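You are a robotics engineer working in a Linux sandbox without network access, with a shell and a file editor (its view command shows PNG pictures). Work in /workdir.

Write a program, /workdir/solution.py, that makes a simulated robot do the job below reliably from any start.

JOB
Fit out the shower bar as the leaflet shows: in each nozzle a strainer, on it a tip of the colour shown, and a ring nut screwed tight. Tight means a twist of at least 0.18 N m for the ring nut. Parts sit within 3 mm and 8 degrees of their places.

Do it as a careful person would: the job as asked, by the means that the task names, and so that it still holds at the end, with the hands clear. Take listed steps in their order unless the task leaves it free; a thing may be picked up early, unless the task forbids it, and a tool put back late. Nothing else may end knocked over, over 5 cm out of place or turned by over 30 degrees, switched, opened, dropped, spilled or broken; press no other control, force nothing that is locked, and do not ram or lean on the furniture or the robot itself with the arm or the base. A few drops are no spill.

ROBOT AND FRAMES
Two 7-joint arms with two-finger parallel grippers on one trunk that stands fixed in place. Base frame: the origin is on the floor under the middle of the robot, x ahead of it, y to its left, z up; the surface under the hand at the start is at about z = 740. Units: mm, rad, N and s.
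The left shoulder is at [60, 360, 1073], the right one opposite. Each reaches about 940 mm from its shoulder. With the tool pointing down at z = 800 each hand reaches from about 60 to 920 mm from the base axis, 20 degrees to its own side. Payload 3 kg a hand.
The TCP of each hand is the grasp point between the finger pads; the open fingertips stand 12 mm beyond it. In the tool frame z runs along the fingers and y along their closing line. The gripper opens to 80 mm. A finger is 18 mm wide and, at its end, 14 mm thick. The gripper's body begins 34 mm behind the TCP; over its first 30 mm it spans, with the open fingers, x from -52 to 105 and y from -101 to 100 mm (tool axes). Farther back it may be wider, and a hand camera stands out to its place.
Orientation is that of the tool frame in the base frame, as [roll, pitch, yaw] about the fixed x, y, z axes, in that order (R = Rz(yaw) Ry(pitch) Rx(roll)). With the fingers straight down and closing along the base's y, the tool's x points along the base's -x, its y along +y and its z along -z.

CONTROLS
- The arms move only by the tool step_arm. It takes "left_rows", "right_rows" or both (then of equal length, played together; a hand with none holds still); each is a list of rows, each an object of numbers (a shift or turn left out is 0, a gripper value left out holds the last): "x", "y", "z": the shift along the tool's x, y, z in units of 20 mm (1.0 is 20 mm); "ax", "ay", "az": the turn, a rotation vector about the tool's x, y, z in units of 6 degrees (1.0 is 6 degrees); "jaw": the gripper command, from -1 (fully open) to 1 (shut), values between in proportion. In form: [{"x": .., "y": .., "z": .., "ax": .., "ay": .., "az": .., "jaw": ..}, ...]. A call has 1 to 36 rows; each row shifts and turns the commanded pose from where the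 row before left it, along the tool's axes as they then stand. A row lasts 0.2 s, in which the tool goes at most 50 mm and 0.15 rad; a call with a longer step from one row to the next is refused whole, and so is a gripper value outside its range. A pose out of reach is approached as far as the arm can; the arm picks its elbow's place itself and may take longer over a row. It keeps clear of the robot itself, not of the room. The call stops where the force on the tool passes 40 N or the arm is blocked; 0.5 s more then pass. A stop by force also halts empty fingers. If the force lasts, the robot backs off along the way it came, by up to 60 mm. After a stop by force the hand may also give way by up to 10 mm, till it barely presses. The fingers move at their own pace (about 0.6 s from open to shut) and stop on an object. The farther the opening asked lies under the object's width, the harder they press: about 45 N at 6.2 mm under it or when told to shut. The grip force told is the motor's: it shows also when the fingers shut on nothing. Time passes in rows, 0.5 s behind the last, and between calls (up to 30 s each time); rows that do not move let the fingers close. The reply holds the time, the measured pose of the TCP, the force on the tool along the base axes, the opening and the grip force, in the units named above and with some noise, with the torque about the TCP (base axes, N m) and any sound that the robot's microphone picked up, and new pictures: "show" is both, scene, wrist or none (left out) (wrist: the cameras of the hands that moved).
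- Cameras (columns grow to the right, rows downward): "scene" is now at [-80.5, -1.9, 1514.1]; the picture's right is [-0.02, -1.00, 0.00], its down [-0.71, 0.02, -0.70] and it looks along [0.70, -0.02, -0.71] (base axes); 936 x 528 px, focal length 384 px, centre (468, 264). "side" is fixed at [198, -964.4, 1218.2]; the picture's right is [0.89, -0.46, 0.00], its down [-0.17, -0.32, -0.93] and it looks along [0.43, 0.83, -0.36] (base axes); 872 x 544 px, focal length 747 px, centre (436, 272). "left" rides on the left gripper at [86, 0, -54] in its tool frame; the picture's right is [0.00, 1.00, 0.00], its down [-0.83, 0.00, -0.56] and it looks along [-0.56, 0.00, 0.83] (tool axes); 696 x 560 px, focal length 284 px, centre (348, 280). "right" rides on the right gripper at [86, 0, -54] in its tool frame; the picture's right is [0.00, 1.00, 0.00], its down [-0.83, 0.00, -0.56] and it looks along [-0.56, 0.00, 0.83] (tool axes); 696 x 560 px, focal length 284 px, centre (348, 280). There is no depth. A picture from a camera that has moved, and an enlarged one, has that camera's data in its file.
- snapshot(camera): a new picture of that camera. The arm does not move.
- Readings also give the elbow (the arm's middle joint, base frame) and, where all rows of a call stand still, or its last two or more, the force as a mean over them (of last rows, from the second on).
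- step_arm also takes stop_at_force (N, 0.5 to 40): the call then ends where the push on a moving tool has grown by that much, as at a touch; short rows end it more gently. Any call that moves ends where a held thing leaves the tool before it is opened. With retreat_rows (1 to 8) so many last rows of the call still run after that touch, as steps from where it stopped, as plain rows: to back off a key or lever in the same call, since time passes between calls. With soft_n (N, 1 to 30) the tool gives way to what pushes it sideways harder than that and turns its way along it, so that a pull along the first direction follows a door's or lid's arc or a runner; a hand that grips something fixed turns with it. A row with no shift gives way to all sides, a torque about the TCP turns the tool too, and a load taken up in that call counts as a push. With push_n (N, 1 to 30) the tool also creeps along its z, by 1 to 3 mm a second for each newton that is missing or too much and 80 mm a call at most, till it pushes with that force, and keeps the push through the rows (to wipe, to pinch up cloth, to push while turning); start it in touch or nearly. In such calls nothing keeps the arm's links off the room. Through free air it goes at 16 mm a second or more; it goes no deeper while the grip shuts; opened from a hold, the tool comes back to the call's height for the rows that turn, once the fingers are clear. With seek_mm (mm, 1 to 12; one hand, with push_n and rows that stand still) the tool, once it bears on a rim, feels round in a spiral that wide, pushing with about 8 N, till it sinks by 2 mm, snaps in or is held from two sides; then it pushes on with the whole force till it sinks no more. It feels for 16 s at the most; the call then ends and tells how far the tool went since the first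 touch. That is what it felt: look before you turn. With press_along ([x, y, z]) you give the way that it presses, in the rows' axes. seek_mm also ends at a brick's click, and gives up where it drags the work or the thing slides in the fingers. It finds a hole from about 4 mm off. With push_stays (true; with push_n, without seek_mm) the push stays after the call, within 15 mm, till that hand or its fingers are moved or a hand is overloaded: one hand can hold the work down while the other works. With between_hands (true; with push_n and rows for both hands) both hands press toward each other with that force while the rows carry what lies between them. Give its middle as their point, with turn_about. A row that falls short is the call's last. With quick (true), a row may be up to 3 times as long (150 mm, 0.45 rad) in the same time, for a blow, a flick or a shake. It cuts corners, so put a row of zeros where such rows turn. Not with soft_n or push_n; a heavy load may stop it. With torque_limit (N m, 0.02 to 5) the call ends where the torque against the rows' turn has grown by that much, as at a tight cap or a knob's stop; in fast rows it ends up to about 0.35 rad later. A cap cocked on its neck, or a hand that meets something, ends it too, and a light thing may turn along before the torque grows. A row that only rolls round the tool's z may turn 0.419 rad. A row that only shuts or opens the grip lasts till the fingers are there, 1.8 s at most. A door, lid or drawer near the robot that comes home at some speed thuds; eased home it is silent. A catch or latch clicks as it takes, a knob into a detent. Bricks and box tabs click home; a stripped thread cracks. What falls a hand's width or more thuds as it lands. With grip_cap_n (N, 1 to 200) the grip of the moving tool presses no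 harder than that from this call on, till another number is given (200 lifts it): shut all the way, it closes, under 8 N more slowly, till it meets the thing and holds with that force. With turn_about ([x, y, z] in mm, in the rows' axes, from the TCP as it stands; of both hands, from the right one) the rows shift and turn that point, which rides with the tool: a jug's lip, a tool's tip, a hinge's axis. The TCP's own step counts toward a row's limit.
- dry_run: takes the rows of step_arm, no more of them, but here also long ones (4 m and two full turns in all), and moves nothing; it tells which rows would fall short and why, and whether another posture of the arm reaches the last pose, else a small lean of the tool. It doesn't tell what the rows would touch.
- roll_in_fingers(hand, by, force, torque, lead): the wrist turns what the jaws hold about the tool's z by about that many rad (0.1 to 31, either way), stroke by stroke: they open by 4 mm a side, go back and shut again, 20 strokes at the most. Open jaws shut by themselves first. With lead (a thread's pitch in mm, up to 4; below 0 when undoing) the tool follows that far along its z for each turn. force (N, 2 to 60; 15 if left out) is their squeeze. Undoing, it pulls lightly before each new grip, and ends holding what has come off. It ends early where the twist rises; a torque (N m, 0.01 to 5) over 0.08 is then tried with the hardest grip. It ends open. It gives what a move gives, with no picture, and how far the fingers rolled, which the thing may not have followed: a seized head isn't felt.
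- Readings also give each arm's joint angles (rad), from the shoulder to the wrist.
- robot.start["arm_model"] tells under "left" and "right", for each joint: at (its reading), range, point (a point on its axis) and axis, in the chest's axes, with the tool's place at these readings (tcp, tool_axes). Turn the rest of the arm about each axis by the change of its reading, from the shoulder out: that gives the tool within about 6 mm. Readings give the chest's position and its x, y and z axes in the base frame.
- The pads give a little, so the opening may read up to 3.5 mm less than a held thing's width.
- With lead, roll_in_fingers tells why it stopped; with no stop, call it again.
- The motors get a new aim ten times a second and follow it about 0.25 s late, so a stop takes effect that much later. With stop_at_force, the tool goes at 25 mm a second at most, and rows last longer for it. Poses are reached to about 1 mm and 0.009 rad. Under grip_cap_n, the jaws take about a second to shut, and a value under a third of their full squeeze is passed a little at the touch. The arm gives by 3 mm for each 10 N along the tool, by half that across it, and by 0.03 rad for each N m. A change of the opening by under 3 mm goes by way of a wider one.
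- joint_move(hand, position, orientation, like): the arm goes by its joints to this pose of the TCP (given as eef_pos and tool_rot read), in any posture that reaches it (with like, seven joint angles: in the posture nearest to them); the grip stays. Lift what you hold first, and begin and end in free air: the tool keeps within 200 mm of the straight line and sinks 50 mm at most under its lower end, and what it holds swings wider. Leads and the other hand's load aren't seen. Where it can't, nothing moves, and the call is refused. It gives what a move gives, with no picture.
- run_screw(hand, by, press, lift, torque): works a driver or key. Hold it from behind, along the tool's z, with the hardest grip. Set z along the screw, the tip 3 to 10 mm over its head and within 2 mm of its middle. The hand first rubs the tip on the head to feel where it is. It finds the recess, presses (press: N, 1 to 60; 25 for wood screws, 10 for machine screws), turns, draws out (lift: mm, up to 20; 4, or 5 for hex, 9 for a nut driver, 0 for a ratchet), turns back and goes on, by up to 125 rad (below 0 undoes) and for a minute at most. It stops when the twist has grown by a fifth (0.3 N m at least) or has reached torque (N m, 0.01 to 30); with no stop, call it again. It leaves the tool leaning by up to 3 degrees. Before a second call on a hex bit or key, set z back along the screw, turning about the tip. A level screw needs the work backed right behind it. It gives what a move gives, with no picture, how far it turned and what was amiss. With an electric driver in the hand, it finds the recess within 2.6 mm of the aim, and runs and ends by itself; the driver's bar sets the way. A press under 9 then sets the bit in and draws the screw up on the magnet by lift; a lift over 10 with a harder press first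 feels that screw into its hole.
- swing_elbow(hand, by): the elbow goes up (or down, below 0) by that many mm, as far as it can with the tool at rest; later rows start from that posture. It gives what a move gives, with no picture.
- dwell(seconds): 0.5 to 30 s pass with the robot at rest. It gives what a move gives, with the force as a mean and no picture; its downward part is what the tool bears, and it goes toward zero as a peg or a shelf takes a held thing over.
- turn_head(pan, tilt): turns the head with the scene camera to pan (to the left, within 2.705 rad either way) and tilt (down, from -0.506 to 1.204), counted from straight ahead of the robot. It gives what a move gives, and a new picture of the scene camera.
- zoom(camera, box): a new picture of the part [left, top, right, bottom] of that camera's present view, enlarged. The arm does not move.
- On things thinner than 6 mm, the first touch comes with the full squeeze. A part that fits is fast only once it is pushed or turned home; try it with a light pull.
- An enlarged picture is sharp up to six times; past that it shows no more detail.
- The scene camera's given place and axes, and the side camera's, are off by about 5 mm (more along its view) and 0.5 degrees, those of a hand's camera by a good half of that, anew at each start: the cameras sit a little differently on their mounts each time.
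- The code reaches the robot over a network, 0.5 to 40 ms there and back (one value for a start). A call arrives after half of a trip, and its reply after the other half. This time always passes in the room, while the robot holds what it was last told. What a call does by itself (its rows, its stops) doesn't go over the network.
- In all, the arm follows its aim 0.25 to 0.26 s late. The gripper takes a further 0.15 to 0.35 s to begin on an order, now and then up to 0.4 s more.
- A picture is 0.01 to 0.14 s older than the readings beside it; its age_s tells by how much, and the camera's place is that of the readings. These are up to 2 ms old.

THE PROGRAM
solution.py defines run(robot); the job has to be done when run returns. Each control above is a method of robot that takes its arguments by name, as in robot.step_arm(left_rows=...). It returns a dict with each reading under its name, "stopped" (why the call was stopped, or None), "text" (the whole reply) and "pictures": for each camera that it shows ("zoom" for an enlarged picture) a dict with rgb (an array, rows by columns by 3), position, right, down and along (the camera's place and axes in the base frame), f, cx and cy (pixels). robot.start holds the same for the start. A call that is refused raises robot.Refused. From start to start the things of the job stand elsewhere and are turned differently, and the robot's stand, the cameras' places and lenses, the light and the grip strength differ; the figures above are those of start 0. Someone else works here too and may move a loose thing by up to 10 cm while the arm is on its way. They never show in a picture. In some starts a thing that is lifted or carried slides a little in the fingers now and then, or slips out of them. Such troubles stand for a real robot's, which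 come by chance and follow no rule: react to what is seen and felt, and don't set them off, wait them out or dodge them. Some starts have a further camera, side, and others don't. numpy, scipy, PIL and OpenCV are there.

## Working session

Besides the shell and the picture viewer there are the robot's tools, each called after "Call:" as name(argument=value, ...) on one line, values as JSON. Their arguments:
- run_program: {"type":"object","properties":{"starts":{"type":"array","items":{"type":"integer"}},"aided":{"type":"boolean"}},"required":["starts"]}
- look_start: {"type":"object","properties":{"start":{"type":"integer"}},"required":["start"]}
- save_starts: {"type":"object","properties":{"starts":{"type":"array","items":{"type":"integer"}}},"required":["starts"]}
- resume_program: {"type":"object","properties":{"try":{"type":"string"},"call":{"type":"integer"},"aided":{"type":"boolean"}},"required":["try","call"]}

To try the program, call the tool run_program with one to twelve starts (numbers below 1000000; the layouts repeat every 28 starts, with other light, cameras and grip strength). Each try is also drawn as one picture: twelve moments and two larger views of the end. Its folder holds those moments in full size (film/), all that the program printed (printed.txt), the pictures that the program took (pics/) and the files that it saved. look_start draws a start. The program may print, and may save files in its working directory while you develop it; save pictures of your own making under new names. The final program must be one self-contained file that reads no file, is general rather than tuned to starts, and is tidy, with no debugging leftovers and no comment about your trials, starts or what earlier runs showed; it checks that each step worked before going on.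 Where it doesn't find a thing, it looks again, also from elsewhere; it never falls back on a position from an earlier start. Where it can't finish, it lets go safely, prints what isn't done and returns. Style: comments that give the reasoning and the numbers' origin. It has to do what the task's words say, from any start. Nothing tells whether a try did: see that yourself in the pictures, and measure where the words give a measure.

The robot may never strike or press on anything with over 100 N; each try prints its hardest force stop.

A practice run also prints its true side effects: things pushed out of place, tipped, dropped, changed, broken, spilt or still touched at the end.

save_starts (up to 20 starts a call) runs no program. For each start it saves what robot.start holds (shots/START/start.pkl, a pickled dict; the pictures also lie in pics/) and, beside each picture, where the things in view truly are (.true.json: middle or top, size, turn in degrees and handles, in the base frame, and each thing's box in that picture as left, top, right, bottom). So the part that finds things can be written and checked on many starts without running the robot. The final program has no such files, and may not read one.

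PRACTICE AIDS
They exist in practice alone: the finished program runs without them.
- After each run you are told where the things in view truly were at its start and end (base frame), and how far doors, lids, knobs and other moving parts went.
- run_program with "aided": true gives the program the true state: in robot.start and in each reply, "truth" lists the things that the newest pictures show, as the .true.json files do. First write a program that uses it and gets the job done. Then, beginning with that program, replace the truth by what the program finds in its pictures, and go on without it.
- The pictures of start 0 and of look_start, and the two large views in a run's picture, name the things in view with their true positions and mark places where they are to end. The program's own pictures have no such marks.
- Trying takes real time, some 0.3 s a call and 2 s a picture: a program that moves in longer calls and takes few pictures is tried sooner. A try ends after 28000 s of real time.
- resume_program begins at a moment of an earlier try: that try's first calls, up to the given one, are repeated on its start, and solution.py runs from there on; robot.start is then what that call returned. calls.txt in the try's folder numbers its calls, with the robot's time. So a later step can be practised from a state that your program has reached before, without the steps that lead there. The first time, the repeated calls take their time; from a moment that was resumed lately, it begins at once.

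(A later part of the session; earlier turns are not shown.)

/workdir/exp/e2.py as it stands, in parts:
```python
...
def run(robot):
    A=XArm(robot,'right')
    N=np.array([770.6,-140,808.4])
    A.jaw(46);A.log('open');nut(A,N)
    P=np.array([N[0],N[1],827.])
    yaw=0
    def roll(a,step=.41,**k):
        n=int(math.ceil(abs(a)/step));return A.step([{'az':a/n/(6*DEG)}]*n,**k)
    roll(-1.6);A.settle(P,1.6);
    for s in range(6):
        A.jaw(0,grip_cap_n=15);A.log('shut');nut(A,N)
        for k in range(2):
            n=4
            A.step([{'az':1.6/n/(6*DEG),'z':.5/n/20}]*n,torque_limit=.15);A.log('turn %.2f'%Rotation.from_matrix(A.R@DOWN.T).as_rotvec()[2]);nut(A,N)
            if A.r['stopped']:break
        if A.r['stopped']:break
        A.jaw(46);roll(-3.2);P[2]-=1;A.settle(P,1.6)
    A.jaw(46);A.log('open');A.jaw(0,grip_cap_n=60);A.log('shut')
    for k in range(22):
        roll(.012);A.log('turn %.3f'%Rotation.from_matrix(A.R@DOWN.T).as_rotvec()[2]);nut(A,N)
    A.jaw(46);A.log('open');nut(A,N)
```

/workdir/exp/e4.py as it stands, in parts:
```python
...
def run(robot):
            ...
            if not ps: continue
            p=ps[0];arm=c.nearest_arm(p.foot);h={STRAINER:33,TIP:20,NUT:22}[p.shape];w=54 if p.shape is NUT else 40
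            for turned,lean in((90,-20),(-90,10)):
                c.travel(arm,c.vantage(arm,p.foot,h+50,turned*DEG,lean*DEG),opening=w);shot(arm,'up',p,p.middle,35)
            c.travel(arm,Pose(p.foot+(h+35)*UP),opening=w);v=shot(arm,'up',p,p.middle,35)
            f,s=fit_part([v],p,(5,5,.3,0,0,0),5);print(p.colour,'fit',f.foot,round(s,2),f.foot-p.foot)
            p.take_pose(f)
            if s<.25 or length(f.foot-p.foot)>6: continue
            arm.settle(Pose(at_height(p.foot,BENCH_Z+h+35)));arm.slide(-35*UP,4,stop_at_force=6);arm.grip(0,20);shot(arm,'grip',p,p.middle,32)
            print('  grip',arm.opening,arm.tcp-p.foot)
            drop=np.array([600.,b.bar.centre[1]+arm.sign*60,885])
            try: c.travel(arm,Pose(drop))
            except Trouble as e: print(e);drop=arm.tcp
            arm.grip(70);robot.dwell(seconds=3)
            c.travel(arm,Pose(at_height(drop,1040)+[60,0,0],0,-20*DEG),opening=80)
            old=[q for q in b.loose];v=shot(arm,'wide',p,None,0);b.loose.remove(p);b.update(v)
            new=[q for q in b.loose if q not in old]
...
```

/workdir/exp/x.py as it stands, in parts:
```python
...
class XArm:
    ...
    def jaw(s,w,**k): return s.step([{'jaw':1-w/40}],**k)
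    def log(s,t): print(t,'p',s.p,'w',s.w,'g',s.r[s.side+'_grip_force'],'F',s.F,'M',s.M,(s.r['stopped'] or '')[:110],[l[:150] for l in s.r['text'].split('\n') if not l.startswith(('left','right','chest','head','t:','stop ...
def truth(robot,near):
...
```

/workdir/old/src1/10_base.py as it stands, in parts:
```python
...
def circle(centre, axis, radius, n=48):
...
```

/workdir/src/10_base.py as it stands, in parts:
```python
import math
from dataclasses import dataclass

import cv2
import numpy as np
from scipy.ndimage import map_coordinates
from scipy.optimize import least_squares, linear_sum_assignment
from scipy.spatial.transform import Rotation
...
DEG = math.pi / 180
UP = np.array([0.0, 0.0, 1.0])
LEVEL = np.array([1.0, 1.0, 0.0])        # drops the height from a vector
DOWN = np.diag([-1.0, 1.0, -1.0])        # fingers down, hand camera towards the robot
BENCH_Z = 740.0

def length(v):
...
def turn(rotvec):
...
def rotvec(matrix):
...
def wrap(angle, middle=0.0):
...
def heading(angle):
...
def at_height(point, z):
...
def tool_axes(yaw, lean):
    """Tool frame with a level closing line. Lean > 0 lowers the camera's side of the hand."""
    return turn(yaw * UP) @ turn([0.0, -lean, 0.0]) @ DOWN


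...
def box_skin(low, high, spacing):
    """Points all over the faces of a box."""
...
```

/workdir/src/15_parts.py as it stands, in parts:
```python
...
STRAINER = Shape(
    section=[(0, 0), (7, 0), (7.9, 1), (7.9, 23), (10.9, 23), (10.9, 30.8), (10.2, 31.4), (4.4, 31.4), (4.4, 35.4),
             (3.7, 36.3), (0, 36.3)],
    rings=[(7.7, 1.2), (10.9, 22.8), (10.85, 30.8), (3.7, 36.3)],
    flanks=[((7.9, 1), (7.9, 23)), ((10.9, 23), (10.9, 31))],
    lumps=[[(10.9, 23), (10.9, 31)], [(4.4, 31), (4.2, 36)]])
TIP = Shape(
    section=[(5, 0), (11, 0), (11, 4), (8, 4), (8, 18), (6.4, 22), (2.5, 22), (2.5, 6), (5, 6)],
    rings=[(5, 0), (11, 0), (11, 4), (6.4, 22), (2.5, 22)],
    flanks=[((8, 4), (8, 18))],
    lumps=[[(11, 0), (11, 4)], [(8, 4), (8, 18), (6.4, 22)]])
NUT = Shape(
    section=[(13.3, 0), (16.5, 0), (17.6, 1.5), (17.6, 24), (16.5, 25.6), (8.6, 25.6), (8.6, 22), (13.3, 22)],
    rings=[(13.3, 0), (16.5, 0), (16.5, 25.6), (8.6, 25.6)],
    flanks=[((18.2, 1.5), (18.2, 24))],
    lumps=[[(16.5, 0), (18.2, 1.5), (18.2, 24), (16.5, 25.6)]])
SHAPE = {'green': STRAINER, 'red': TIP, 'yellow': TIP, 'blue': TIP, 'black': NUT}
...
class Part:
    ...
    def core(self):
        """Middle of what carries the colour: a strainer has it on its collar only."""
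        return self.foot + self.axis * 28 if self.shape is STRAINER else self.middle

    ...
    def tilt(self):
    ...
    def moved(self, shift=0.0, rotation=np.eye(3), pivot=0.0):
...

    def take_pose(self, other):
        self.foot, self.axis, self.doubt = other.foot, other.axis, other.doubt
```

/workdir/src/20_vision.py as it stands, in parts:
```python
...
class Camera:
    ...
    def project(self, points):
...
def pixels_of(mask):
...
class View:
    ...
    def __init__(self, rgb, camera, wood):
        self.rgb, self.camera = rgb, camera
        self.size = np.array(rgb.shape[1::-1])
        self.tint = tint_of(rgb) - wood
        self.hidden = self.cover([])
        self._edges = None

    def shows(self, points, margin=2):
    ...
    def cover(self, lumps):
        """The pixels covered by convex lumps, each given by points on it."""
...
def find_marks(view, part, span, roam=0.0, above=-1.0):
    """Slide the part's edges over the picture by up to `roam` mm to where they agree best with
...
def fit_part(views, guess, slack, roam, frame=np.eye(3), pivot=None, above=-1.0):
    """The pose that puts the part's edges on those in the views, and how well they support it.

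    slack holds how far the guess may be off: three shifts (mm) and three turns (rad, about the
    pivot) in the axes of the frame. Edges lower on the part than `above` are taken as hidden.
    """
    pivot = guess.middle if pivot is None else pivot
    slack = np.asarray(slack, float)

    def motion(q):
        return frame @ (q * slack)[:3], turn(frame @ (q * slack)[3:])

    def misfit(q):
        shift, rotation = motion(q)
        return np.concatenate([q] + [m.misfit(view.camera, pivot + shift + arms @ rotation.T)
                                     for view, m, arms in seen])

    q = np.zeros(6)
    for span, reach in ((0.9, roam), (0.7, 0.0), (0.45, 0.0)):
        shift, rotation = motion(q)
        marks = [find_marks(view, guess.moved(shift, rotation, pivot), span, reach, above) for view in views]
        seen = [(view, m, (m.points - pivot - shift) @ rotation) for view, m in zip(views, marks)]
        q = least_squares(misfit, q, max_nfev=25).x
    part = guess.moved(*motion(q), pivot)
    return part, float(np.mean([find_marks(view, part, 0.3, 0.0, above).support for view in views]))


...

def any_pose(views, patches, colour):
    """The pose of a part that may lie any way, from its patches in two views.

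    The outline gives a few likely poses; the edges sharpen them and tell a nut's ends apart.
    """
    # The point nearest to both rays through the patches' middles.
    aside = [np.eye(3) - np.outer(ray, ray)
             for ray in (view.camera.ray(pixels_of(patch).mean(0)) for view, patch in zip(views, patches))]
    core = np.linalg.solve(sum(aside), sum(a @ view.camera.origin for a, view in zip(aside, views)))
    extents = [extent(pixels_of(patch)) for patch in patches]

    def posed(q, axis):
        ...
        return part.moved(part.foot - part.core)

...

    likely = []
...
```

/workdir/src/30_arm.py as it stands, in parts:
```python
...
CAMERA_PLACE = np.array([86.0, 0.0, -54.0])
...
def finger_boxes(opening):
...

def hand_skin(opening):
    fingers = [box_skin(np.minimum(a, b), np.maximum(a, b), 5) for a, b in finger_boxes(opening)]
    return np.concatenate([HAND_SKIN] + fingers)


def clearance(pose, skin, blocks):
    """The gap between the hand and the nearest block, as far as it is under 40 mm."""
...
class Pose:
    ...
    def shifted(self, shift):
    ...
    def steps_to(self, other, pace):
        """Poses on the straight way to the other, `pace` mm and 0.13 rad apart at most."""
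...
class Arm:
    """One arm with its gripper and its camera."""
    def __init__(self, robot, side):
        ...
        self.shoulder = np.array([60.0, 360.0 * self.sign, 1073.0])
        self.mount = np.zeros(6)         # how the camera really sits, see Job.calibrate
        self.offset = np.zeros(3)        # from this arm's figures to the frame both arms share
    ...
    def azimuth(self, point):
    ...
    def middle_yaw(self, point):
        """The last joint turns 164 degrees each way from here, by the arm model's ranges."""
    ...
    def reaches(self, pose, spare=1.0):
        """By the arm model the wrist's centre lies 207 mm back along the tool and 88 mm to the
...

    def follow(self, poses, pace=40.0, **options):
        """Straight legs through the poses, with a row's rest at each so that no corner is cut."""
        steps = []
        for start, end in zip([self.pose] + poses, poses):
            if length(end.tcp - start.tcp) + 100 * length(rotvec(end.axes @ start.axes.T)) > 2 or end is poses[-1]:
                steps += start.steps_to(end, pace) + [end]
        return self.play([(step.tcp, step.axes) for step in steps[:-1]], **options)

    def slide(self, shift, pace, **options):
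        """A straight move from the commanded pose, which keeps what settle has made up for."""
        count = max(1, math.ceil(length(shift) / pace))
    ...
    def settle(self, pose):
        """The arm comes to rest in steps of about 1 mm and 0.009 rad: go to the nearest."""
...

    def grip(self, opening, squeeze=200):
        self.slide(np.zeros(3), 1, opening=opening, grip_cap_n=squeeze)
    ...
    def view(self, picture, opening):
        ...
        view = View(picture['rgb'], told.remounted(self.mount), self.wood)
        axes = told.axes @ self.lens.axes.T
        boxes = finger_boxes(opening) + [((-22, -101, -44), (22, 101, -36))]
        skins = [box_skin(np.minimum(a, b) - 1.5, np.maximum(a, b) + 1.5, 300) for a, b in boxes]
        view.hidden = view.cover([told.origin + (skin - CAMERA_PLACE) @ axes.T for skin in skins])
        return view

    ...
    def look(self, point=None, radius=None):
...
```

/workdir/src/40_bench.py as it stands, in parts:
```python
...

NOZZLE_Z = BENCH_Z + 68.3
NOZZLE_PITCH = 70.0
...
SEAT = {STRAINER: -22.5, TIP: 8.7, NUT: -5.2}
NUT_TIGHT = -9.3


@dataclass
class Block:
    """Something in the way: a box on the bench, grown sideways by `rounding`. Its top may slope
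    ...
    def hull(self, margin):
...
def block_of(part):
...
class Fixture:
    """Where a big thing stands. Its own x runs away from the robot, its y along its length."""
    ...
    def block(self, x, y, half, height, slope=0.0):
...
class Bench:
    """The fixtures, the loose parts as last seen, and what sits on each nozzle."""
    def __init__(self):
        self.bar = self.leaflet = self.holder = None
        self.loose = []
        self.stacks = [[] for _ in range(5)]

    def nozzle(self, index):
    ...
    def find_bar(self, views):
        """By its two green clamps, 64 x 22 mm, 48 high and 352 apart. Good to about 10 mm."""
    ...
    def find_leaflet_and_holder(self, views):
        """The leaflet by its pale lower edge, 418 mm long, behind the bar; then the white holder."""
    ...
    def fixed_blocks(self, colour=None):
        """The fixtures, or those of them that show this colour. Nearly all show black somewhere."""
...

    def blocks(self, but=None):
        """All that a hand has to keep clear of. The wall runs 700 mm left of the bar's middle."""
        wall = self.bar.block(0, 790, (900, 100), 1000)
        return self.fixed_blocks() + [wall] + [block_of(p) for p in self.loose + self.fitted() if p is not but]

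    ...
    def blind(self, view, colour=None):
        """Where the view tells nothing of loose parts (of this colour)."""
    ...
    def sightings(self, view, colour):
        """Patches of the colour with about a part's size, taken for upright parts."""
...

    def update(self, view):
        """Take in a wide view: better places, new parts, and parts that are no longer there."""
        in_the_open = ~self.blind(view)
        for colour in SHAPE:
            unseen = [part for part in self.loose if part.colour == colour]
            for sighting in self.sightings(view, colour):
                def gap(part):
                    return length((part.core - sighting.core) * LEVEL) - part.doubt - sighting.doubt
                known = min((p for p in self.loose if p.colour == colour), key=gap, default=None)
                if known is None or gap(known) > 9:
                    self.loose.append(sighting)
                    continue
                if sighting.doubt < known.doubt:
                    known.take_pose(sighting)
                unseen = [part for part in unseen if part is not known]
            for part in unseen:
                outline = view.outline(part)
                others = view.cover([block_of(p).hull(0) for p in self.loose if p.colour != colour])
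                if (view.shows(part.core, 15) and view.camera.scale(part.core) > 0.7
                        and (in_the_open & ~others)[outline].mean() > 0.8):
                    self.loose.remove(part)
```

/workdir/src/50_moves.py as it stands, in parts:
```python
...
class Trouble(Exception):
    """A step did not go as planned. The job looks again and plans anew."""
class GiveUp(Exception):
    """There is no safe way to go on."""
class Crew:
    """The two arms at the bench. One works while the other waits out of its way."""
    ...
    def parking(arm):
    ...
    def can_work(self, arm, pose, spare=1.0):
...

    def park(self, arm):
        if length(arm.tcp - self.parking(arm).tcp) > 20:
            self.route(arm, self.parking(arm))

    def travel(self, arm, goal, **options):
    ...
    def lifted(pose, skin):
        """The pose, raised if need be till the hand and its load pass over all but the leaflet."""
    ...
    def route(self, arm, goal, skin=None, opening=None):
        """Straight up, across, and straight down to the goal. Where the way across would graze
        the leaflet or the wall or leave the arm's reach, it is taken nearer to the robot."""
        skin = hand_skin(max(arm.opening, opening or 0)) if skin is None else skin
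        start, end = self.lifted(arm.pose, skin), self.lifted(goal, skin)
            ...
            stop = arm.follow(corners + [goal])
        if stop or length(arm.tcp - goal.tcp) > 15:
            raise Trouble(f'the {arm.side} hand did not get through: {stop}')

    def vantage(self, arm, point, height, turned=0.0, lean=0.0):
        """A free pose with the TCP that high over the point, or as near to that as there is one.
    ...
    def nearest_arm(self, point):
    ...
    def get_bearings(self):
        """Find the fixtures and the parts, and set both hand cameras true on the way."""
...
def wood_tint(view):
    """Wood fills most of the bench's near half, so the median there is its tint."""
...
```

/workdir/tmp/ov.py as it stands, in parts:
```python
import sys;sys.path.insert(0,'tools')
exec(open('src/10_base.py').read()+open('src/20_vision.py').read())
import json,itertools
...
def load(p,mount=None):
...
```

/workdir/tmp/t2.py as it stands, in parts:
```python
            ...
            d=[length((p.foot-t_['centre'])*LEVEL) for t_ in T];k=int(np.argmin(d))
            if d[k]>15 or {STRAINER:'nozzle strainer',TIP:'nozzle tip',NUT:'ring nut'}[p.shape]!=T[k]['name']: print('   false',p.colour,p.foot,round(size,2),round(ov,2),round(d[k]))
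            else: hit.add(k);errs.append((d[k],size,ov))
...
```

View /workdir/tmp/a.jpg

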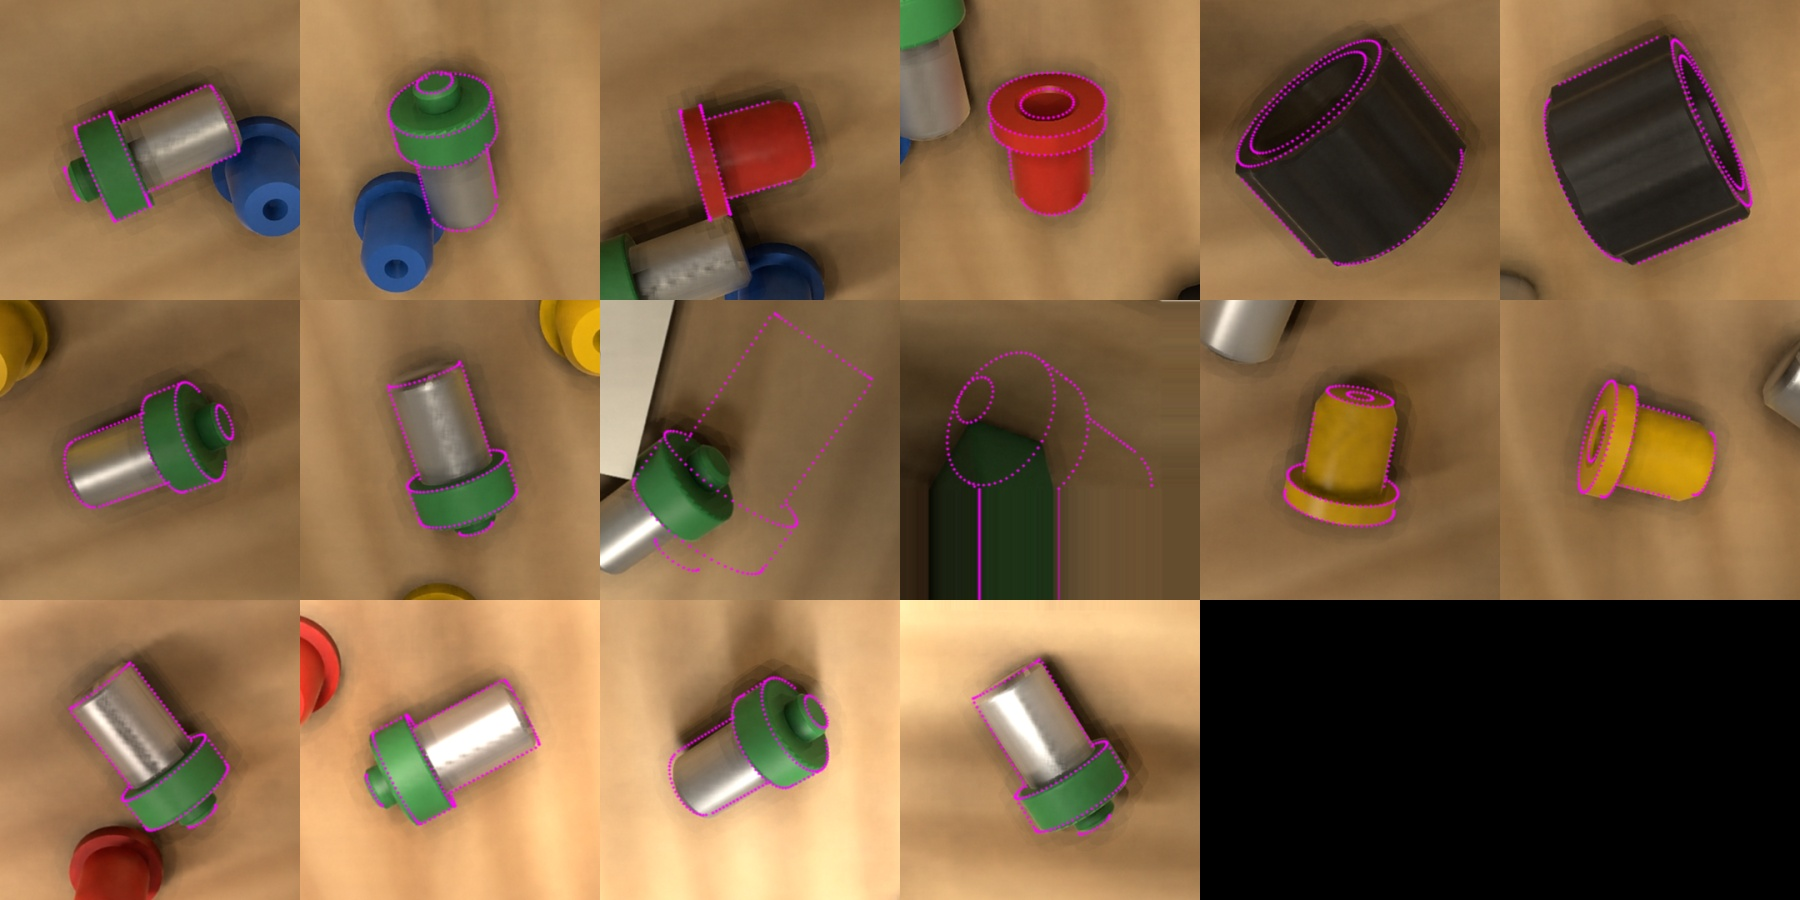

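```bash
cd /workdir && python3 - <<'EOF'
p='src/30_arm.py';s=open(p).read()
old=s[s.index("    def follow(self"):s.index("    def slide(self")]
s=s.replace(old,'''    def follow(self, poses, pace=40.0, **options):
        """Straight legs through the poses. A row's rest at each keeps the arm from cutting the
        corner, and two at the end let it come to rest for a picture."""
        steps = []
        for start, end in zip([self.pose] + poses, poses):
            if length(end.tcp - start.tcp) + 100 * length(rotvec(end.axes @ start.axes.T)) > 2:
                steps += start.steps_to(end, pace) + [end]
        return self.play([(step.tcp, step.axes) for step in steps + poses[-1:]], **options)

''')
s=s.replace('''        axes = told.axes @ self.lens.axes.T
        boxes = finger_boxes(opening) + [((-22, -101, -44), (22, 101, -36))]
        skins = [box_skin(np.minimum(a, b) - 1.5, np.maximum(a, b) + 1.5, 300) for a, b in boxes]
        view.hidden = view.cover([told.origin + (skin - CAMERA_PLACE) @ axes.T for skin in skins])
''','''        view.hand_axes = told.axes @ self.lens.axes.T
        view.hand_tcp = told.origin - view.hand_axes @ CAMERA_PLACE
        boxes = finger_boxes(opening) + [((-22, -101, -44), (22, 101, -36))]
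        skins = [box_skin(np.minimum(a, b) - 1.5, np.maximum(a, b) + 1.5, 300) for a, b in boxes]
        view.hidden = view.cover([view.hand_tcp + skin @ view.hand_axes.T for skin in skins])
''')
s=s.replace('''    def grip(self, opening, squeeze=200):''','''    def twist(self, angle, pace=0.14, sink=0.0, **options):
        """Turn about the vertical through the TCP (anticlockwise from above) and sink meanwhile."""
        count = max(1, math.ceil(abs(angle) / pace))
        tcp, axes = self.aim_tcp + self.offset, self.aim_axes
        return self.play([(tcp - s * sink * UP, turn(s * angle * UP) @ axes)
                          for s in np.arange(1, count + 1) / count], **options)

    def grip(self, opening, squeeze=200):''')
open(p,'w').write(s)

p='src/20_vision.py';s=open(p).read()
s=s.replace('''        self.hidden = self.cover([])
''','''        self.hidden = self.cover([])
        self.hand_tcp = self.hand_axes = None
''')
open(p,'w').write(s)

p='src/15_parts.py';s=open(p).read()
s=s.replace('''    def take_pose(''','''    def copy(self):
        return self.moved()

    def take_pose(''')
open(p,'w').write(s)

p='src/40_bench.py';s=open(p).read()
s=s.replace("NOZZLE_Z = BENCH_Z + 68.3","NOZZLE_Z = BENCH_Z + 68.0")
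s=s.replace('''        self.loose = []
''','''        self.loose = []
        self.ghosts = []                 # sightings that a close look did not bear out
''')
s=s.replace('''    def blocks(self, but=None):''','''    def blocks(self, but=()):''').replace("if p is not but]","if p not in but]")
old=s[s.index("    def update(self, view):"):]
s=s.replace(old,'''    def update(self, view):
        """Take in a wide view: better places, new parts, and parts that are no longer there."""
        in_the_open = ~self.blind(view)
        for colour in SHAPE:
            for sighting in self.sightings(view, colour):
                def gap(part):
                    return length((part.core - sighting.core) * LEVEL) - part.doubt - sighting.doubt
                known = min((p for p in self.loose + self.ghosts if p.colour == colour), key=gap, default=None)
                if known is None or gap(known) > 9:
                    self.loose.append(sighting)
                elif sighting.doubt < known.doubt:
                    known.take_pose(sighting)
            mask = view.mask(colour)
            others = view.cover([block_of(p).hull(0) for p in self.loose if p.colour != colour])
            for part in [p for p in self.loose if p.colour == colour and view.shows(p.core, 15)]:
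                outline = view.outline(part)
                if (view.camera.scale(part.core) > 0.7 and (in_the_open & ~others)[outline].mean() > 0.8
                        and mask[outline].mean() < 0.05):
                    self.loose.remove(part)
''')
open(p,'w').write(s)
EOF
cat > src/60_plan.py <<'EOF'


# ---------------------------------------------------------------------------------------------
# Choosing grips
# ---------------------------------------------------------------------------------------------

# The TCP's height over a standing part's foot: the pads then hold the strainer's collar, the
# tip's body clear of its flange, and the nut's upper half.
GRIP_STANDING = {STRAINER: 33.0, TIP: 20.0, NUT: 22.0}
# The same along a fallen part, far enough from the foot for the fingers to clear the bench once
# the part has been stood up.
GRIP_FALLEN = {STRAINER: 28.0, TIP: 16.0, NUT: 19.0}
# Let go at a smaller tilt than this, a part drops back onto its foot (about half its tipping angle).
RIGHTS_ITSELF = {STRAINER: 5 * DEG, TIP: 27 * DEG, NUT: 25 * DEG}
STANDING = 12 * DEG
SCREW_GRIP = 18.0
LEAST_GAP = 2.5                          # the arm strays from its path by up to 2 mm
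LEANS = [0.0] + [sign * a * DEG for a in range(7, 57, 7) for sign in (-1, 1)]
TURNS = [0.0] + [sign * a * DEG for a in range(15, 196, 15) for sign in (-1, 1)]


@dataclass
class Move:
    """Pick a part up, and fit it on a nozzle or (with none given) stand it on a free spot."""
    cost: float
    arm: Arm
    part: Part
    pick: Pose
    opening: float
    put: Pose = None
    nozzle: int = None


def in_hand(part, tcp, axes):
    """The part in the tool frame."""
    return Part(part.colour, (part.foot - tcp) @ axes, part.axis @ axes)


def held_at(held, tcp, axes):
    return held.moved(tcp, axes)


def righting_lean(held):
    """The lean of the hand at which the held part stands upright."""
    return -math.atan2(held.axis[0], -held.axis[2])


def release_opening(shape):
    return 2 * shape.radius + 12


class Planner:
    """Looks for poses that the arm reaches and that keep the whole hand clear of everything.

    Costs are in rough units of "awkwardness": ten degrees of lean cost 1, a stop on the bench on
    the way costs 7, and a gap under 9 mm costs the more the narrower it is.
    """

    def __init__(self, crew):
        self.crew, self.bench = crew, crew.bench
        self.failed = []                 # (arm, pose) that looked possible and were not

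    def cost(self, arm, pose, opening, blocks):
        skin = hand_skin(opening)
        if (not self.crew.can_work(arm, pose) or pose.carry(skin)[:, 2].min() < BENCH_Z + 1.9
                or any(arm is a and length(pose.tcp - p.tcp) + 100 * math.hypot(pose.yaw - p.yaw, pose.lean - p.lean) < 20
                       for a, p in self.failed)):
            return math.inf
        gap = clearance(pose, skin, blocks)
        return math.inf if gap < LEAST_GAP else abs(pose.lean) / (10 * DEG) + 0.15 * max(0.0, 9 - gap) ** 2

    def stance(self, arm, pose_at, yaws, opening, blocks):
        """The cheapest of the poses at these yaws, which come in order of preference."""
        best = math.inf, None
        for rank, yaw in enumerate(yaws):
            pose = pose_at(yaw)
            if 0.04 * rank + abs(pose.lean) / (10 * DEG) < best[0]:
                cost = 0.04 * rank + self.cost(arm, pose, opening, blocks)
                best = (cost, pose) if cost < best[0] else best
        return best

    @staticmethod
    def all_yaws(arm, point):
        return [arm.azimuth(point) + turned for turned in TURNS]

    @staticmethod
    def grip_pose(part, yaw, lean):
        along = (GRIP_STANDING if part.tilt < STANDING else GRIP_FALLEN)[part.shape]
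        tcp = part.foot + along * part.axis
        closing = heading(yaw + math.pi / 2)
        tcp = tcp + closing * ((part.middle - tcp) @ closing)
        fingertips = 12 * math.cos(lean) + 9.5 * abs(math.sin(lean))
        return Pose(at_height(tcp, max(tcp[2], BENCH_Z + 2 + fingertips)), yaw, lean)

    def pick(self, arm, part, lean, blocks, yaws=None):
        """(cost, pose, opening). Where room is short, the fingers open less wide."""
        best = math.inf, None, None
        for extra, play in ((0.0, 7), (1.5, 4)):
            for group in [self.all_yaws(arm, part.foot)] if yaws is None else [[yaw] for yaw in yaws]:
                if extra < best[0]:
                    opening = round(np.ptp(part.hoops(part.shape.section) @ heading(group[0] + math.pi / 2)) + 2 * play)
                    cost, pose = self.stance(arm, lambda yaw: self.grip_pose(part, yaw, lean), group, opening, blocks)
                    best = (cost + extra, pose, opening) if cost + extra < best[0] else best
        return best

    def can_pick(self, part, blocks):
        return any(self.pick(arm, part, lean, blocks)[0] < 8 for lean in LEANS[:9] for arm in self.crew.arms)

    def direct(self, part, index):
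        """From where it stands straight onto the nozzle. The hand may turn about the vertical on
        the way, but has to keep its lean for the part to stay upright."""
        best = Move(math.inf, None, part, None, 0)
        if part.tilt > STANDING:
            return best
        tcp = self.bench.nozzle(index).foot + (SEAT[part.shape] + GRIP_STANDING[part.shape] + RELEASE[part.shape]) * UP
        at_part = self.bench.blocks([part])
        at_nozzle = [b for b in self.bench.blocks([part]) if b.rounding == 0 or length((b.centre - tcp) * LEVEL) > 10]
        for lean in LEANS[:11]:
            for arm in self.crew.arms:
                if 2 * abs(lean) / (10 * DEG) >= best.cost:
                    return best
                put_cost, put = self.stance(arm, lambda yaw: Pose(tcp, yaw, lean), self.all_yaws(arm, tcp),
                                            release_opening(part.shape), at_nozzle)
                if put_cost < best.cost:
                    cost, pick, opening = self.pick(arm, part, lean, at_part)
                    cost += put_cost + length(tcp - arm.shoulder) / 1000
                    if cost < best.cost:
                        best = Move(cost, arm, part, pick, opening, put, index)
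        return best

    def free_spots(self, near, but=()):
        """Places that both hands reach upright, the roomiest first."""
        blocks, spots = self.bench.blocks(but), []
        for x in range(430, 680, 30):
            for y in range(-240, 241, 30):
                spot = np.array([x, y, BENCH_Z + 5])
                if all(self.crew.can_work(arm, Pose(spot, arm.azimuth(spot))) for arm in self.crew.arms):
                    room = min(block.clearance(spot[None]) for block in blocks)
                    spots.append((min(room, 120) - 0.04 * length(spot - near), room, at_height(spot, BENCH_Z)))
        return [spot for _, room, spot in sorted(spots, key=lambda entry: -entry[0]) if room > 30][:3]

    def set_down(self, arm, held, spots, blocks):
        """(cost, pose) that stands the held part on the bench. Where the hand cannot lean that
        far, the part is laid on its side, to be stood up from there with a new grip."""
        hoops, upright = held.hoops(held.shape.section), righting_lean(held)
        options = []
        if abs(held.axis[1]) < math.sin(15 * DEG):
            for short in np.arange(0, RIGHTS_ITSELF[held.shape], 2 * DEG):
                options.append((short / (5 * DEG), upright - math.copysign(short, upright)))
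            flat = upright - math.copysign(90 * DEG, upright)
            options += [(12 + short / (5 * DEG), flat - math.copysign(short, flat))
                        for short in np.arange(0, 26, 5) * DEG]
        else:                            # held end to end: it lies on its side at any lean
            options = [(12.0, lean) for lean in LEANS[:5]]
        best = math.inf, None
        for extra, lean in options:
            for spot in spots:
                def pose_at(yaw):
                    axes = tool_axes(yaw, lean)
                    return Pose(at_height(spot - axes @ held.middle, BENCH_Z - (hoops @ axes[2]).min()), yaw, lean)
                if abs(lean) < 65 * DEG and extra + abs(lean) / (10 * DEG) < best[0]:
                    if pose_at(0).carry(hand_skin(40))[:, 2].min() > BENCH_Z + 2:
                        cost, pose = self.stance(arm, pose_at, self.all_yaws(arm, spot), 56, blocks)
                        best = (cost + extra, pose) if cost + extra < best[0] else best
        return best

    def relay(self, part):
        """To a free spot, where either hand can take it afresh; a fallen part is stood up on the
        way. For that the fingers close across it, and the hand then tips over by the part's tilt."""
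        best = Move(math.inf, None, part, None, 0)
        blocks, spots = self.bench.blocks([part]), self.free_spots(part.foot, [part])
        lying = STANDING < part.tilt < math.pi - STANDING
        bearing = math.atan2(part.axis[1], part.axis[0])
        for lean in np.arange(-52, 29, 4) * DEG if part.tilt > STANDING else LEANS:
            for arm in self.crew.arms:
                # Across the part if it can be; if not, end to end, just to get it into the open.
                for quarters in ((0,), (2,), (1, 3)) if lying else (None,):
                    if 7 + abs(lean) / (10 * DEG) + 12 * (quarters == (1, 3)) >= best.cost:
                        continue
                    yaws = quarters and [wrap(bearing + k * math.pi / 2, arm.middle_yaw(part.foot)) for k in quarters]
                    cost, pick, opening = self.pick(arm, part, lean, blocks, yaws)
                    cost += 7 + length(part.foot - arm.shoulder) / 1000
                    if cost < best.cost:
                        cost += self.set_down(arm, in_hand(part, pick.tcp, pick.axes), spots, blocks)[0]
                        best = Move(cost, arm, part, pick, opening) if cost < best.cost else best
        return best

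    def strokes(self, index):
        """(arm, pose at the start of a stroke, its angle) for screwing: the longest clockwise
        stroke to be had, with the hand upright if it can be."""
        tcp = self.bench.nozzle(index).foot + (NUT_TIGHT + SCREW_GRIP) * UP
        blocks = [b for b in self.bench.blocks() if b.rounding == 0 or length((b.centre - tcp) * LEVEL) > 10]
        best, step = (0.0, None), 10 * DEG
        for lean in LEANS[:11]:
            for arm in sorted(self.crew.arms, key=lambda arm: length(tcp - arm.shoulder)):
                worth = 1 / (1 + abs(lean) / (30 * DEG))
                run = 0
                for yaw in arm.middle_yaw(tcp) + np.arange(-14, 15) * step if 28 * worth > best[0] else ():
                    pose = Pose(tcp, yaw, lean)
                    run = run + 1 if self.cost(arm, pose, 50, blocks) < abs(lean) / (10 * DEG) + 2.5 else 0
                    if run > 3 and (run - 1) * worth > best[0]:
                        best = (run - 1) * worth, (arm, pose, (run - 1) * step)
        return best[1]
EOF
python3 - <<'EOF'
p='/workdir/src/40_bench.py';s=open(p).read()
s=s.replace('''NUT_TIGHT = -9.3
''','''NUT_TIGHT = -9.3
# A part is let go this far over its seat and drops home by itself. For the strainer that keeps the
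# fingertips, which reach below its collar, off the nozzle.
RELEASE = {STRAINER: 6.0, TIP: 1.0, NUT: 1.0}
''')
open(p,'w').write(s)
p='/workdir/src/30_arm.py';s=open(p).read()
s=s.replace("def hand_skin(opening):\n","@cache\ndef hand_skin(opening):\n")
open(p,'w').write(s)
p='/workdir/src/10_base.py';s=open(p).read()
s=s.replace("from dataclasses import dataclass\n","from dataclasses import dataclass\nfrom functools import cache\n").replace("least_squares, linear_sum_assignment","least_squares")
s=s.replace('''    return turn(yaw * UP) @ turn([0.0, -lean, 0.0]) @ DOWN''','''    ahead, closing = heading(yaw), heading(yaw + math.pi / 2)
    along = math.sin(lean) * ahead - math.cos(lean) * UP
    return np.stack([-math.cos(lean) * ahead - math.sin(lean) * UP, closing, along], 1)''')
s=s.replace("DOWN = np.diag([-1.0, 1.0, -1.0])        # fingers down, hand camera towards the robot\n","")
s=s.replace('''"""Tool frame with a level closing line. Lean > 0 lowers the camera's side of the hand."""''','''"""Tool frame with a level closing line. At yaw 0 the hand's camera is on the robot's side;
    lean 0 is fingers down, and more lowers the camera's side."""''')
open(p,'w').write(s)
EOF
cat > src/70_job.py <<'EOF'


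# ---------------------------------------------------------------------------------------------
# The job
# ---------------------------------------------------------------------------------------------

# The leaflet's steps 2 to 6: which parts go on which nozzles, and as which layer.
LEAFLET = [('green', (0, 1, 2, 3, 4), 0), ('red', (0, 4), 1), ('yellow', (1, 3), 1), ('blue', (2,), 1),
           ('black', (0, 1, 2, 3, 4), 2)]
NAME = {'green': 'strainer', 'red': 'red tip', 'yellow': 'yellow tip', 'blue': 'blue tip', 'black': 'ring nut'}
SEEN = 0.3                               # edge support: right poses give 0.4 and more, wrong ones under 0.2
SQUEEZE = 20                             # N: firm, and the pads do not yet tip a part over their edge
# Stopped no higher than this over its seat, a part is past the edge of what it goes into or onto.
ENTERED = {STRAINER: 10.0, TIP: 3.2, NUT: 2.6}
THREAD_PITCH = 2.0


class Job:

    def __init__(self, robot):
        self.robot = robot
        self.crew = Crew(robot)
        self.bench = self.crew.bench
        self.planner = Planner(self.crew)
        self.tight = set()
        self.held = self.holder = None   # the part in the fingers (tool frame), and the arm that has it
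        self.last_at = np.array([600.0, 0.0, BENCH_Z])       # where to look first for a missing part

    # --- what is left to do ---

    def open_nozzles(self, colour):
        return [i for c, nozzles, layer in LEAFLET if c == colour for i in nozzles if len(self.bench.stacks[i]) <= layer]

    def missing(self):
        return [colour for colour in SHAPE
                if sum(p.colour == colour for p in self.bench.loose) < len(self.open_nozzles(colour))]

    def left_to_do(self):
        return ([f'no {NAME[colour]} on nozzle {i + 1}' for colour in SHAPE for i in self.open_nozzles(colour)]
                + [f'nut {i + 1} is not tight' for i in range(5) if len(self.bench.stacks[i]) == 3 and i not in self.tight])

    def run(self):
        try:
            self.crew.get_bearings()
            # A smooth run takes about 25 steps.
            for _ in range(90):
                if not self.left_to_do():
                    break
                try:
                    self.step()
                except Trouble as trouble:
                    print(trouble)
                    self.free_hands()
        except (Trouble, GiveUp, self.robot.Refused) as reason:
            print('Stopping:', reason)
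        self.stand_back()
        print('Not done (nozzles from the right): ' + ', '.join(self.left_to_do()) if self.left_to_do()
              else 'The shower bar is fitted out.')

    def step(self):
        for index, stack in enumerate(self.bench.stacks):
            if len(stack) == 3 and index not in self.tight:
                return self.screw(index)
        if self.missing():
            self.search()
        move = self.next_move()
        if self.fetch(move):
            self.put_down() if move.nozzle is None else self.fit(move)

    def next_move(self):
        colour = next(colour for colour, _, _ in LEAFLET if self.open_nozzles(colour))
        for part in self.soon_walled_in(colour):
            move = self.planner.relay(part)
            if move.arm:
                return move
        # Like parts go to the nozzles in their order from right to left, which spares the
        # hand-overs; the easiest pair comes first.
        nozzles = self.open_nozzles(colour)
        parts = sorted((p for p in self.bench.loose if p.colour == colour), key=lambda p: p.doubt)[:len(nozzles)]
        parts.sort(key=lambda p: p.foot[1])
        moves = [self.planner.direct(part, index) for part, index in zip(parts, nozzles)]
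        best = min(moves, key=lambda move: move.cost + 0.5 * self.crew.is_parked(move.arm))
        if best.cost > 8:
            # Going by way of the bench helps only a part that is not yet standing free.
            best = min([best] + [self.planner.relay(part) for part in parts if not self.stands_free(part)],
                       key=lambda move: move.cost)
        if best.arm:
            return best
        hemmed_in = [p for p in self.bench.loose if p not in parts or len(parts) > 1]
        for part in sorted(hemmed_in, key=lambda p: min(length(p.middle - q.middle) for q in parts if q is not p))[:3]:
            move = self.planner.relay(part)
            if move.arm and not self.stands_free(part):
                return move
        raise GiveUp(f'no hand can get at a {NAME[colour]}')

    def stands_free(self, part):
        blocks = self.bench.blocks([part])
        return part.tilt < STANDING and all(
            self.planner.pick(arm, part, 0.0, blocks)[0] < 1 and self.planner.pick(arm, part, -21 * DEG, blocks)[0] < 4
            for arm in self.crew.arms)

    def soon_walled_in(self, colour):
        """Parts for later steps that stand so near the bar that the fitted ones would be in the
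        hand's way. They are taken out while that can still be done."""
        nozzles = [self.bench.nozzle(i).foot for i in range(5)]
        fitted = [Block(at, 0, (0, 0), NOZZLE_Z + height, radius) for at in nozzles for height, radius in ((31, 9), (21, 19))]
        return [part for part in self.bench.loose
                if part.colour != colour and colour != 'black' and part.tilt < STANDING
                and min(length((part.foot - at) * LEVEL) for at in nozzles) < 130
                and not self.planner.can_pick(part, self.bench.fixed_blocks() + fitted)]

    # --- finding parts ---

    def search(self):
        """Look over the bench, from near the last trouble outwards, till no part is missing:
        first facing the bar, then along it from either side."""
        self.bench.ghosts.clear()
        points = [self.bench.bar.point(x, y) for x in (-330, -170, -10) for y in (-450, -150, 150, 450)]
        points = [at_height(self.last_at, BENCH_Z)] + sorted(points, key=lambda point: length(point - self.last_at))
        for turned in (0, 80, -80):
            for point in points:
                arm = self.crew.nearest_arm(point)
                self.crew.travel(arm, self.crew.vantage(arm, point, 260, turned * DEG), opening=80)
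                self.bench.update(arm.look())
                if not self.missing():
                    return
        raise GiveUp('nowhere to be seen: ' + ', '.join(NAME[colour] for colour in self.missing()))

    def examine(self, part):
        """Look closely from two sides at a part that is not as expected, and note how it lies."""
        arm = self.crew.nearest_arm(part.foot)
        for sides in ((-45, 45), (-110, 0), (0, 110)):
            views, patches = [], []
            for turned in sides:
                self.crew.travel(arm, self.crew.vantage(arm, part.core, 100, turned * DEG, -7 * DEG), opening=80)
                view = arm.look(part.core, 48)
                scale, expected = view.camera.scale(part.core), view.camera.project(part.core)
                found = [(length(pixels_of(patch).mean(0) - expected) / scale, patch)
                         for patch in view.patches(part.colour, self.bench.blind(view, part.colour))
                         if patch.sum() > (0.8 * part.shape.radius * scale) ** 2]
                views.append(view)
                patches += [min(found, key=lambda entry: entry[0])[1]] if found else []
            fits = [fit_part(views, part, (3, 3, 3, 0.1, 0.1, 0.1), 5)]
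            fits += [any_pose(views, patches, part.colour)] if len(patches) == 2 else []
            seen, support = max(fits, key=lambda fit: fit[1])
            if support > SEEN - 0.03:
                part.take_pose(seen)
                self.bench.loose = [p for p in self.bench.loose
                                    if p.colour != part.colour or length(p.core - part.core) > 14] + [part]
                return
            if not patches:
                break
        self.bench.loose.remove(part)
        self.bench.ghosts.append(part)

    # --- handling parts ---

    def fetch(self, move):
        """Pick the part up. Returns False if it is not as the plan took it to be."""
        arm, part, pick, skin = move.arm, move.part, move.pick, hand_skin(move.opening)
        self.last_at, planned = part.foot, part.copy()

        def follow_part():
            pose = self.planner.grip_pose(part, pick.yaw, pick.lean)
            free = clearance(pose, skin, self.bench.blocks([part])) > LEAST_GAP - 1
            return pose if free and arm.reaches(pose, 0.3) and part.axis @ planned.axis > 0.98 else None

        # Someone may have moved it, or set another part beside it: a wide look from above first.
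        self.reach(arm, self.crew.lifted(pick, skin), pick, opening=move.opening)
        self.bench.update(arm.look())
        if part not in self.bench.loose or not follow_part():
            return False
        self.reach(arm, follow_part().shifted(40 * UP), pick, straight=True)
        view = arm.look(part.middle, 32)
        seen, support = fit_part([view], part, (4, 4, 0.15, 0.005, 0.005, 0.2), 6)
        if part.shape is NUT and part.tilt < STANDING:       # upside down, it has the same outline
            flipped = Part(part.colour, seen.foot + NUT.height * seen.axis, -seen.axis)
            support *= support > fit_part([view], flipped, (1, 1, 0.15, 0, 0, 0), 2)[1]
        if support < SEEN:
            self.examine(part)
            return False
        part.take_pose(seen)
        pick = follow_part()
        if not pick:
            return False

        self.reach(arm, pick.shifted(30 * UP), pick, straight=True)
        if arm.slide(-30 * UP, 4, stop_at_force=5):
            part.doubt = 5.0
            self.planner.failed.append((arm, pick))
            raise Trouble(f'the hand met something on its way down to a {NAME[part.colour]}')
        arm.settle(pick)
        arm.grip(0, SQUEEZE)
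        if arm.opening < 10:
            part.doubt = 5.0
            raise Trouble(f'the fingers missed a {NAME[part.colour]}')
        # While the part still rests on the bench its height is known, so one picture tells just
        # how it sits in the fingers.
        view = arm.look(part.middle, 32)
        seen, support = fit_part([view], part, (1.5, 1.5, 0.15, 0.02, 0.02, 0.15), 3)
        self.held, self.holder = in_hand(seen if support > SEEN else part, view.hand_tcp, view.hand_axes), arm
        self.bench.loose.remove(part)
        if arm.slide(20 * UP, 5):
            raise Trouble(f'the {NAME[part.colour]} did not come up')
        return True

    def reach(self, arm, pose, plan, straight=False, **options):
        """Go to a pose of a plan. If the arm cannot take it, that plan is not tried again."""
        try:
            self.crew.check(arm, pose, arm.follow([pose], 25)) if straight else self.crew.travel(arm, pose, **options)
        except Trouble:
            if not arm.reply['stopped']:
                self.planner.failed.append((arm, plan))
            raise

    def carry(self, pose, plan):
        skin = np.concatenate([hand_skin(round(self.holder.opening)), self.held.hoops(self.held.shape.section, 12)])
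        self.reach(self.holder, pose, plan, skin=skin)

    def check_grip(self, view):
        """Bring the held part's pose up to date. If it slips, it sinks or pivots between the pads.
        Returns False if the picture does not show it about where it was."""
        hand = turn(self.holder.pose.yaw * UP)
        seen, support = fit_part([view], held_at(self.held, view.hand_tcp, view.hand_axes),
                                 (0.3, 0.3, 2.5, 0.01, 0.06, 0), 6, hand, view.hand_tcp - 5 * UP)
        if support > SEEN:
            self.held = in_hand(seen, view.hand_tcp, view.hand_axes)
        return support > SEEN

    def let_go(self):
        """Open and rise straight off the part. Returns it as it was left."""
        arm = self.holder
        part = held_at(self.held, arm.tcp, arm.axes)
        self.held = None
        arm.grip(arm.opening + 14)
        arm.slide(40 * UP, 10)
        return part

    def put_down(self):
        """Stand the held part on a free spot, or lay it there."""
        arm = self.holder
        for final in (False, True):      # planned anew after a look at how it hangs now
            spots = self.planner.free_spots(arm.tcp) if not final else [spot]
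            put = self.planner.set_down(arm, self.held, spots, self.bench.blocks())[1]
            if put is None:
                raise GiveUp('no room to put a part down')
            spot = at_height(put.carry(self.held.middle), BENCH_Z)
            if not final or abs(put.yaw - arm.pose.yaw) + abs(put.lean - arm.pose.lean) > 8 * DEG:
                self.carry(put.shifted(25 * UP), put)
            if not final:
                self.check_grip(arm.look(held_at(self.held, arm.tcp, arm.axes).middle, 32))
        self.reach(arm, put.shifted(8 * UP), put, straight=True)
        arm.settle(put.shifted(8 * UP))
        arm.slide(-9 * UP, 1, stop_at_force=2.5)
        part = self.let_go()
        if part.tilt < RIGHTS_ITSELF[part.shape] + 5 * DEG:
            part = Part(part.colour, at_height(part.foot, BENCH_Z), UP)
        part.doubt = 5.0
        self.last_at = part.foot
        self.bench.loose.append(part)

    def fit(self, move):
        """Put the held part on its nozzle, and see that it sits."""
        arm, index, shape = move.arm, move.nozzle, move.part.shape
        nozzle, stack = self.bench.nozzle(index), self.bench.stacks[index]
        below = stack[-1] if stack else nozzle
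        mouth = below.foot[2] + below.shape.height           # where the part's foot first can touch
        seat = NOZZLE_Z + SEAT[shape]

        def over(point, z):
            """The pose that holds the part upright with its foot there."""
            pose = Pose(np.zeros(3), move.put.yaw, righting_lean(self.held))
            return pose.shifted(at_height(point, z) - pose.carry(self.held.foot))

        self.carry(over(below.foot, mouth + 30), move.put)
        # The arm strays by about as much as a tip has play, so a second go at the same aim often
        # does it; then the aim is varied, most of all along the line of sight.
        for ahead, aside in ((0, 0), (0, 0), (1, 0), (-1, 0), (0, 0.8), (0, -0.8), (2, 0), (-2, 0)):
            view = arm.look(at_height(below.foot, mouth + 22), 44)
            if not self.check_grip(view) or abs(righting_lean(self.held) - move.put.lean) > 8 * DEG:
                raise Trouble(f'the {NAME[move.part.colour]} has shifted in the fingers')
            seen, support = fit_part([view], below, (1, 1, 0.1, 0.01, 0.01, 0), 3, above=showing(below))
            if support < SEEN - 0.05 and stack:
                self.bench.loose.append(stack.pop())
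                raise Trouble(f'the {NAME[below.colour]} on nozzle {index + 1} is out of its place')
            target = seen.foot + seen.axis * seen.shape.height if support > SEEN - 0.05 else below.foot
            if shape is NUT:             # it has to pass over both, and can push the tip along
                target = (target + nozzle.foot) / 2
            # Held part and target come from one picture; only their difference is used.
            target = target + arm.tcp - view.hand_tcp + turn(move.put.yaw * UP) @ [ahead, aside, 0]
            self.reach(arm, over(target, mouth + 3), move.put, straight=True)
            arm.settle(over(target, mouth + 3))
            depth = arm.tcp[2] - over(target, seat + RELEASE[shape]).tcp[2]
            stop = arm.slide(-depth * UP, 1, stop_at_force=3.5)
            if arm.opening < 10:
                raise Trouble(f'the {NAME[move.part.colour]} has dropped')
            if not stop or arm.tcp[2] < over(target, seat + ENTERED[shape]).tcp[2]:
                break
            self.reach(arm, over(target, mouth + 30), move.put, straight=True)
        else:
            raise Trouble(f'the {NAME[move.part.colour]} does not go onto nozzle {index + 1}')

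        self.let_go()
        part = Part(move.part.colour, at_height(target, seat), UP)
        self.last_at = part.foot
        seen, support = fit_part([arm.look(part.middle, 32)], part, (0.7, 0.7, 0.7, 0.03, 0.03, 0), 5, above=showing(part))
        if support > SEEN and length(seen.foot - at_height(nozzle.foot, seat)) < 2.8 and seen.tilt < 6 * DEG:
            stack.append(Part(part.colour, at_height(seen.foot, seat), UP))
        else:
            self.bench.loose.append(part)
            self.examine(part)
            if part in self.bench.loose and length(part.foot - at_height(nozzle.foot, seat)) < 2.5 and part.tilt < 6 * DEG:
                self.bench.loose.remove(part)
                stack.append(part)

    def screw(self, index):
        """Run the nut down with a light grip, then tighten it with a firm one."""
        nut, nozzle = self.bench.stacks[index][2], self.bench.nozzle(index)
        plan = self.planner.strokes(index)
        if plan is None:
            raise GiveUp(f'no hand can turn nut {index + 1}')
        arm, start, stroke = plan
        self.reach(arm, start.shifted(35 * UP), start, opening=50)
        turned, stop = 0.0, None

        def take_hold(yaw, squeeze):
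            height = max(NUT_TIGHT, SEAT[NUT] - THREAD_PITCH * turned / (2 * math.pi))
            pose = Pose(start.tcp + (height - NUT_TIGHT) * UP, yaw, start.lean)
            self.crew.check(arm, pose, arm.follow([pose], 6, **({'stop_at_force': 8} if not turned else {})))
            arm.settle(pose)
            arm.grip(0, squeeze)
            if not 30 < arm.opening < 40:
                raise Trouble(f'the fingers do not find nut {index + 1}')
            return height

        # Running free it takes about 0.02 N m. At 15 N the pads slip at about 0.3 N m, so
        # running into the stop at speed does no harm. Two turns should do; three and a half may.
        while not stop and turned < 7 * math.pi:
            height = take_hold(start.yaw, 15)
            sink = min(THREAD_PITCH * stroke / (2 * math.pi), height - NUT_TIGHT)
            stop = arm.twist(-stroke, sink=sink, torque_limit=0.14)
            turned += start.yaw - arm.pose.yaw
            arm.grip(50)
        torque = 0.0
        if stop:
            # Twice the 0.18 N m asked for, as the torque reading is good to about 0.05 N m.
            take_hold(min(start.yaw, max(arm.pose.yaw, start.yaw - stroke + 0.6)), 35)
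            rest = arm.moment[2]
            arm.twist(-0.6, 0.02, torque_limit=0.36)
            torque = abs(arm.moment[2] - rest)
            arm.grip(50)
        arm.slide(40 * UP, 10)
        home = Part(nut.colour, nozzle.foot + NUT_TIGHT * UP, UP)
        seen, support = fit_part([arm.look(home.middle, 32)], home, (0.3, 0.3, 3, 0.03, 0.03, 0), 6)
        if torque > 0.25 and support > SEEN and length(seen.foot - home.foot) < 1.8:
            self.bench.stacks[index][2] = home
            self.tight.add(index)
        else:
            raise Trouble(f'nut {index + 1} is not home: {turned / (2 * math.pi):.1f} turns, {torque:.2f} N m')

    # --- when something has gone wrong ---

    def free_hands(self):
        """Put down what is still held, and give what has fallen time to come to rest."""
        for _ in range(3):
            if self.held and self.holder.opening < 10:
                self.held, self.last_at = None, self.holder.tcp
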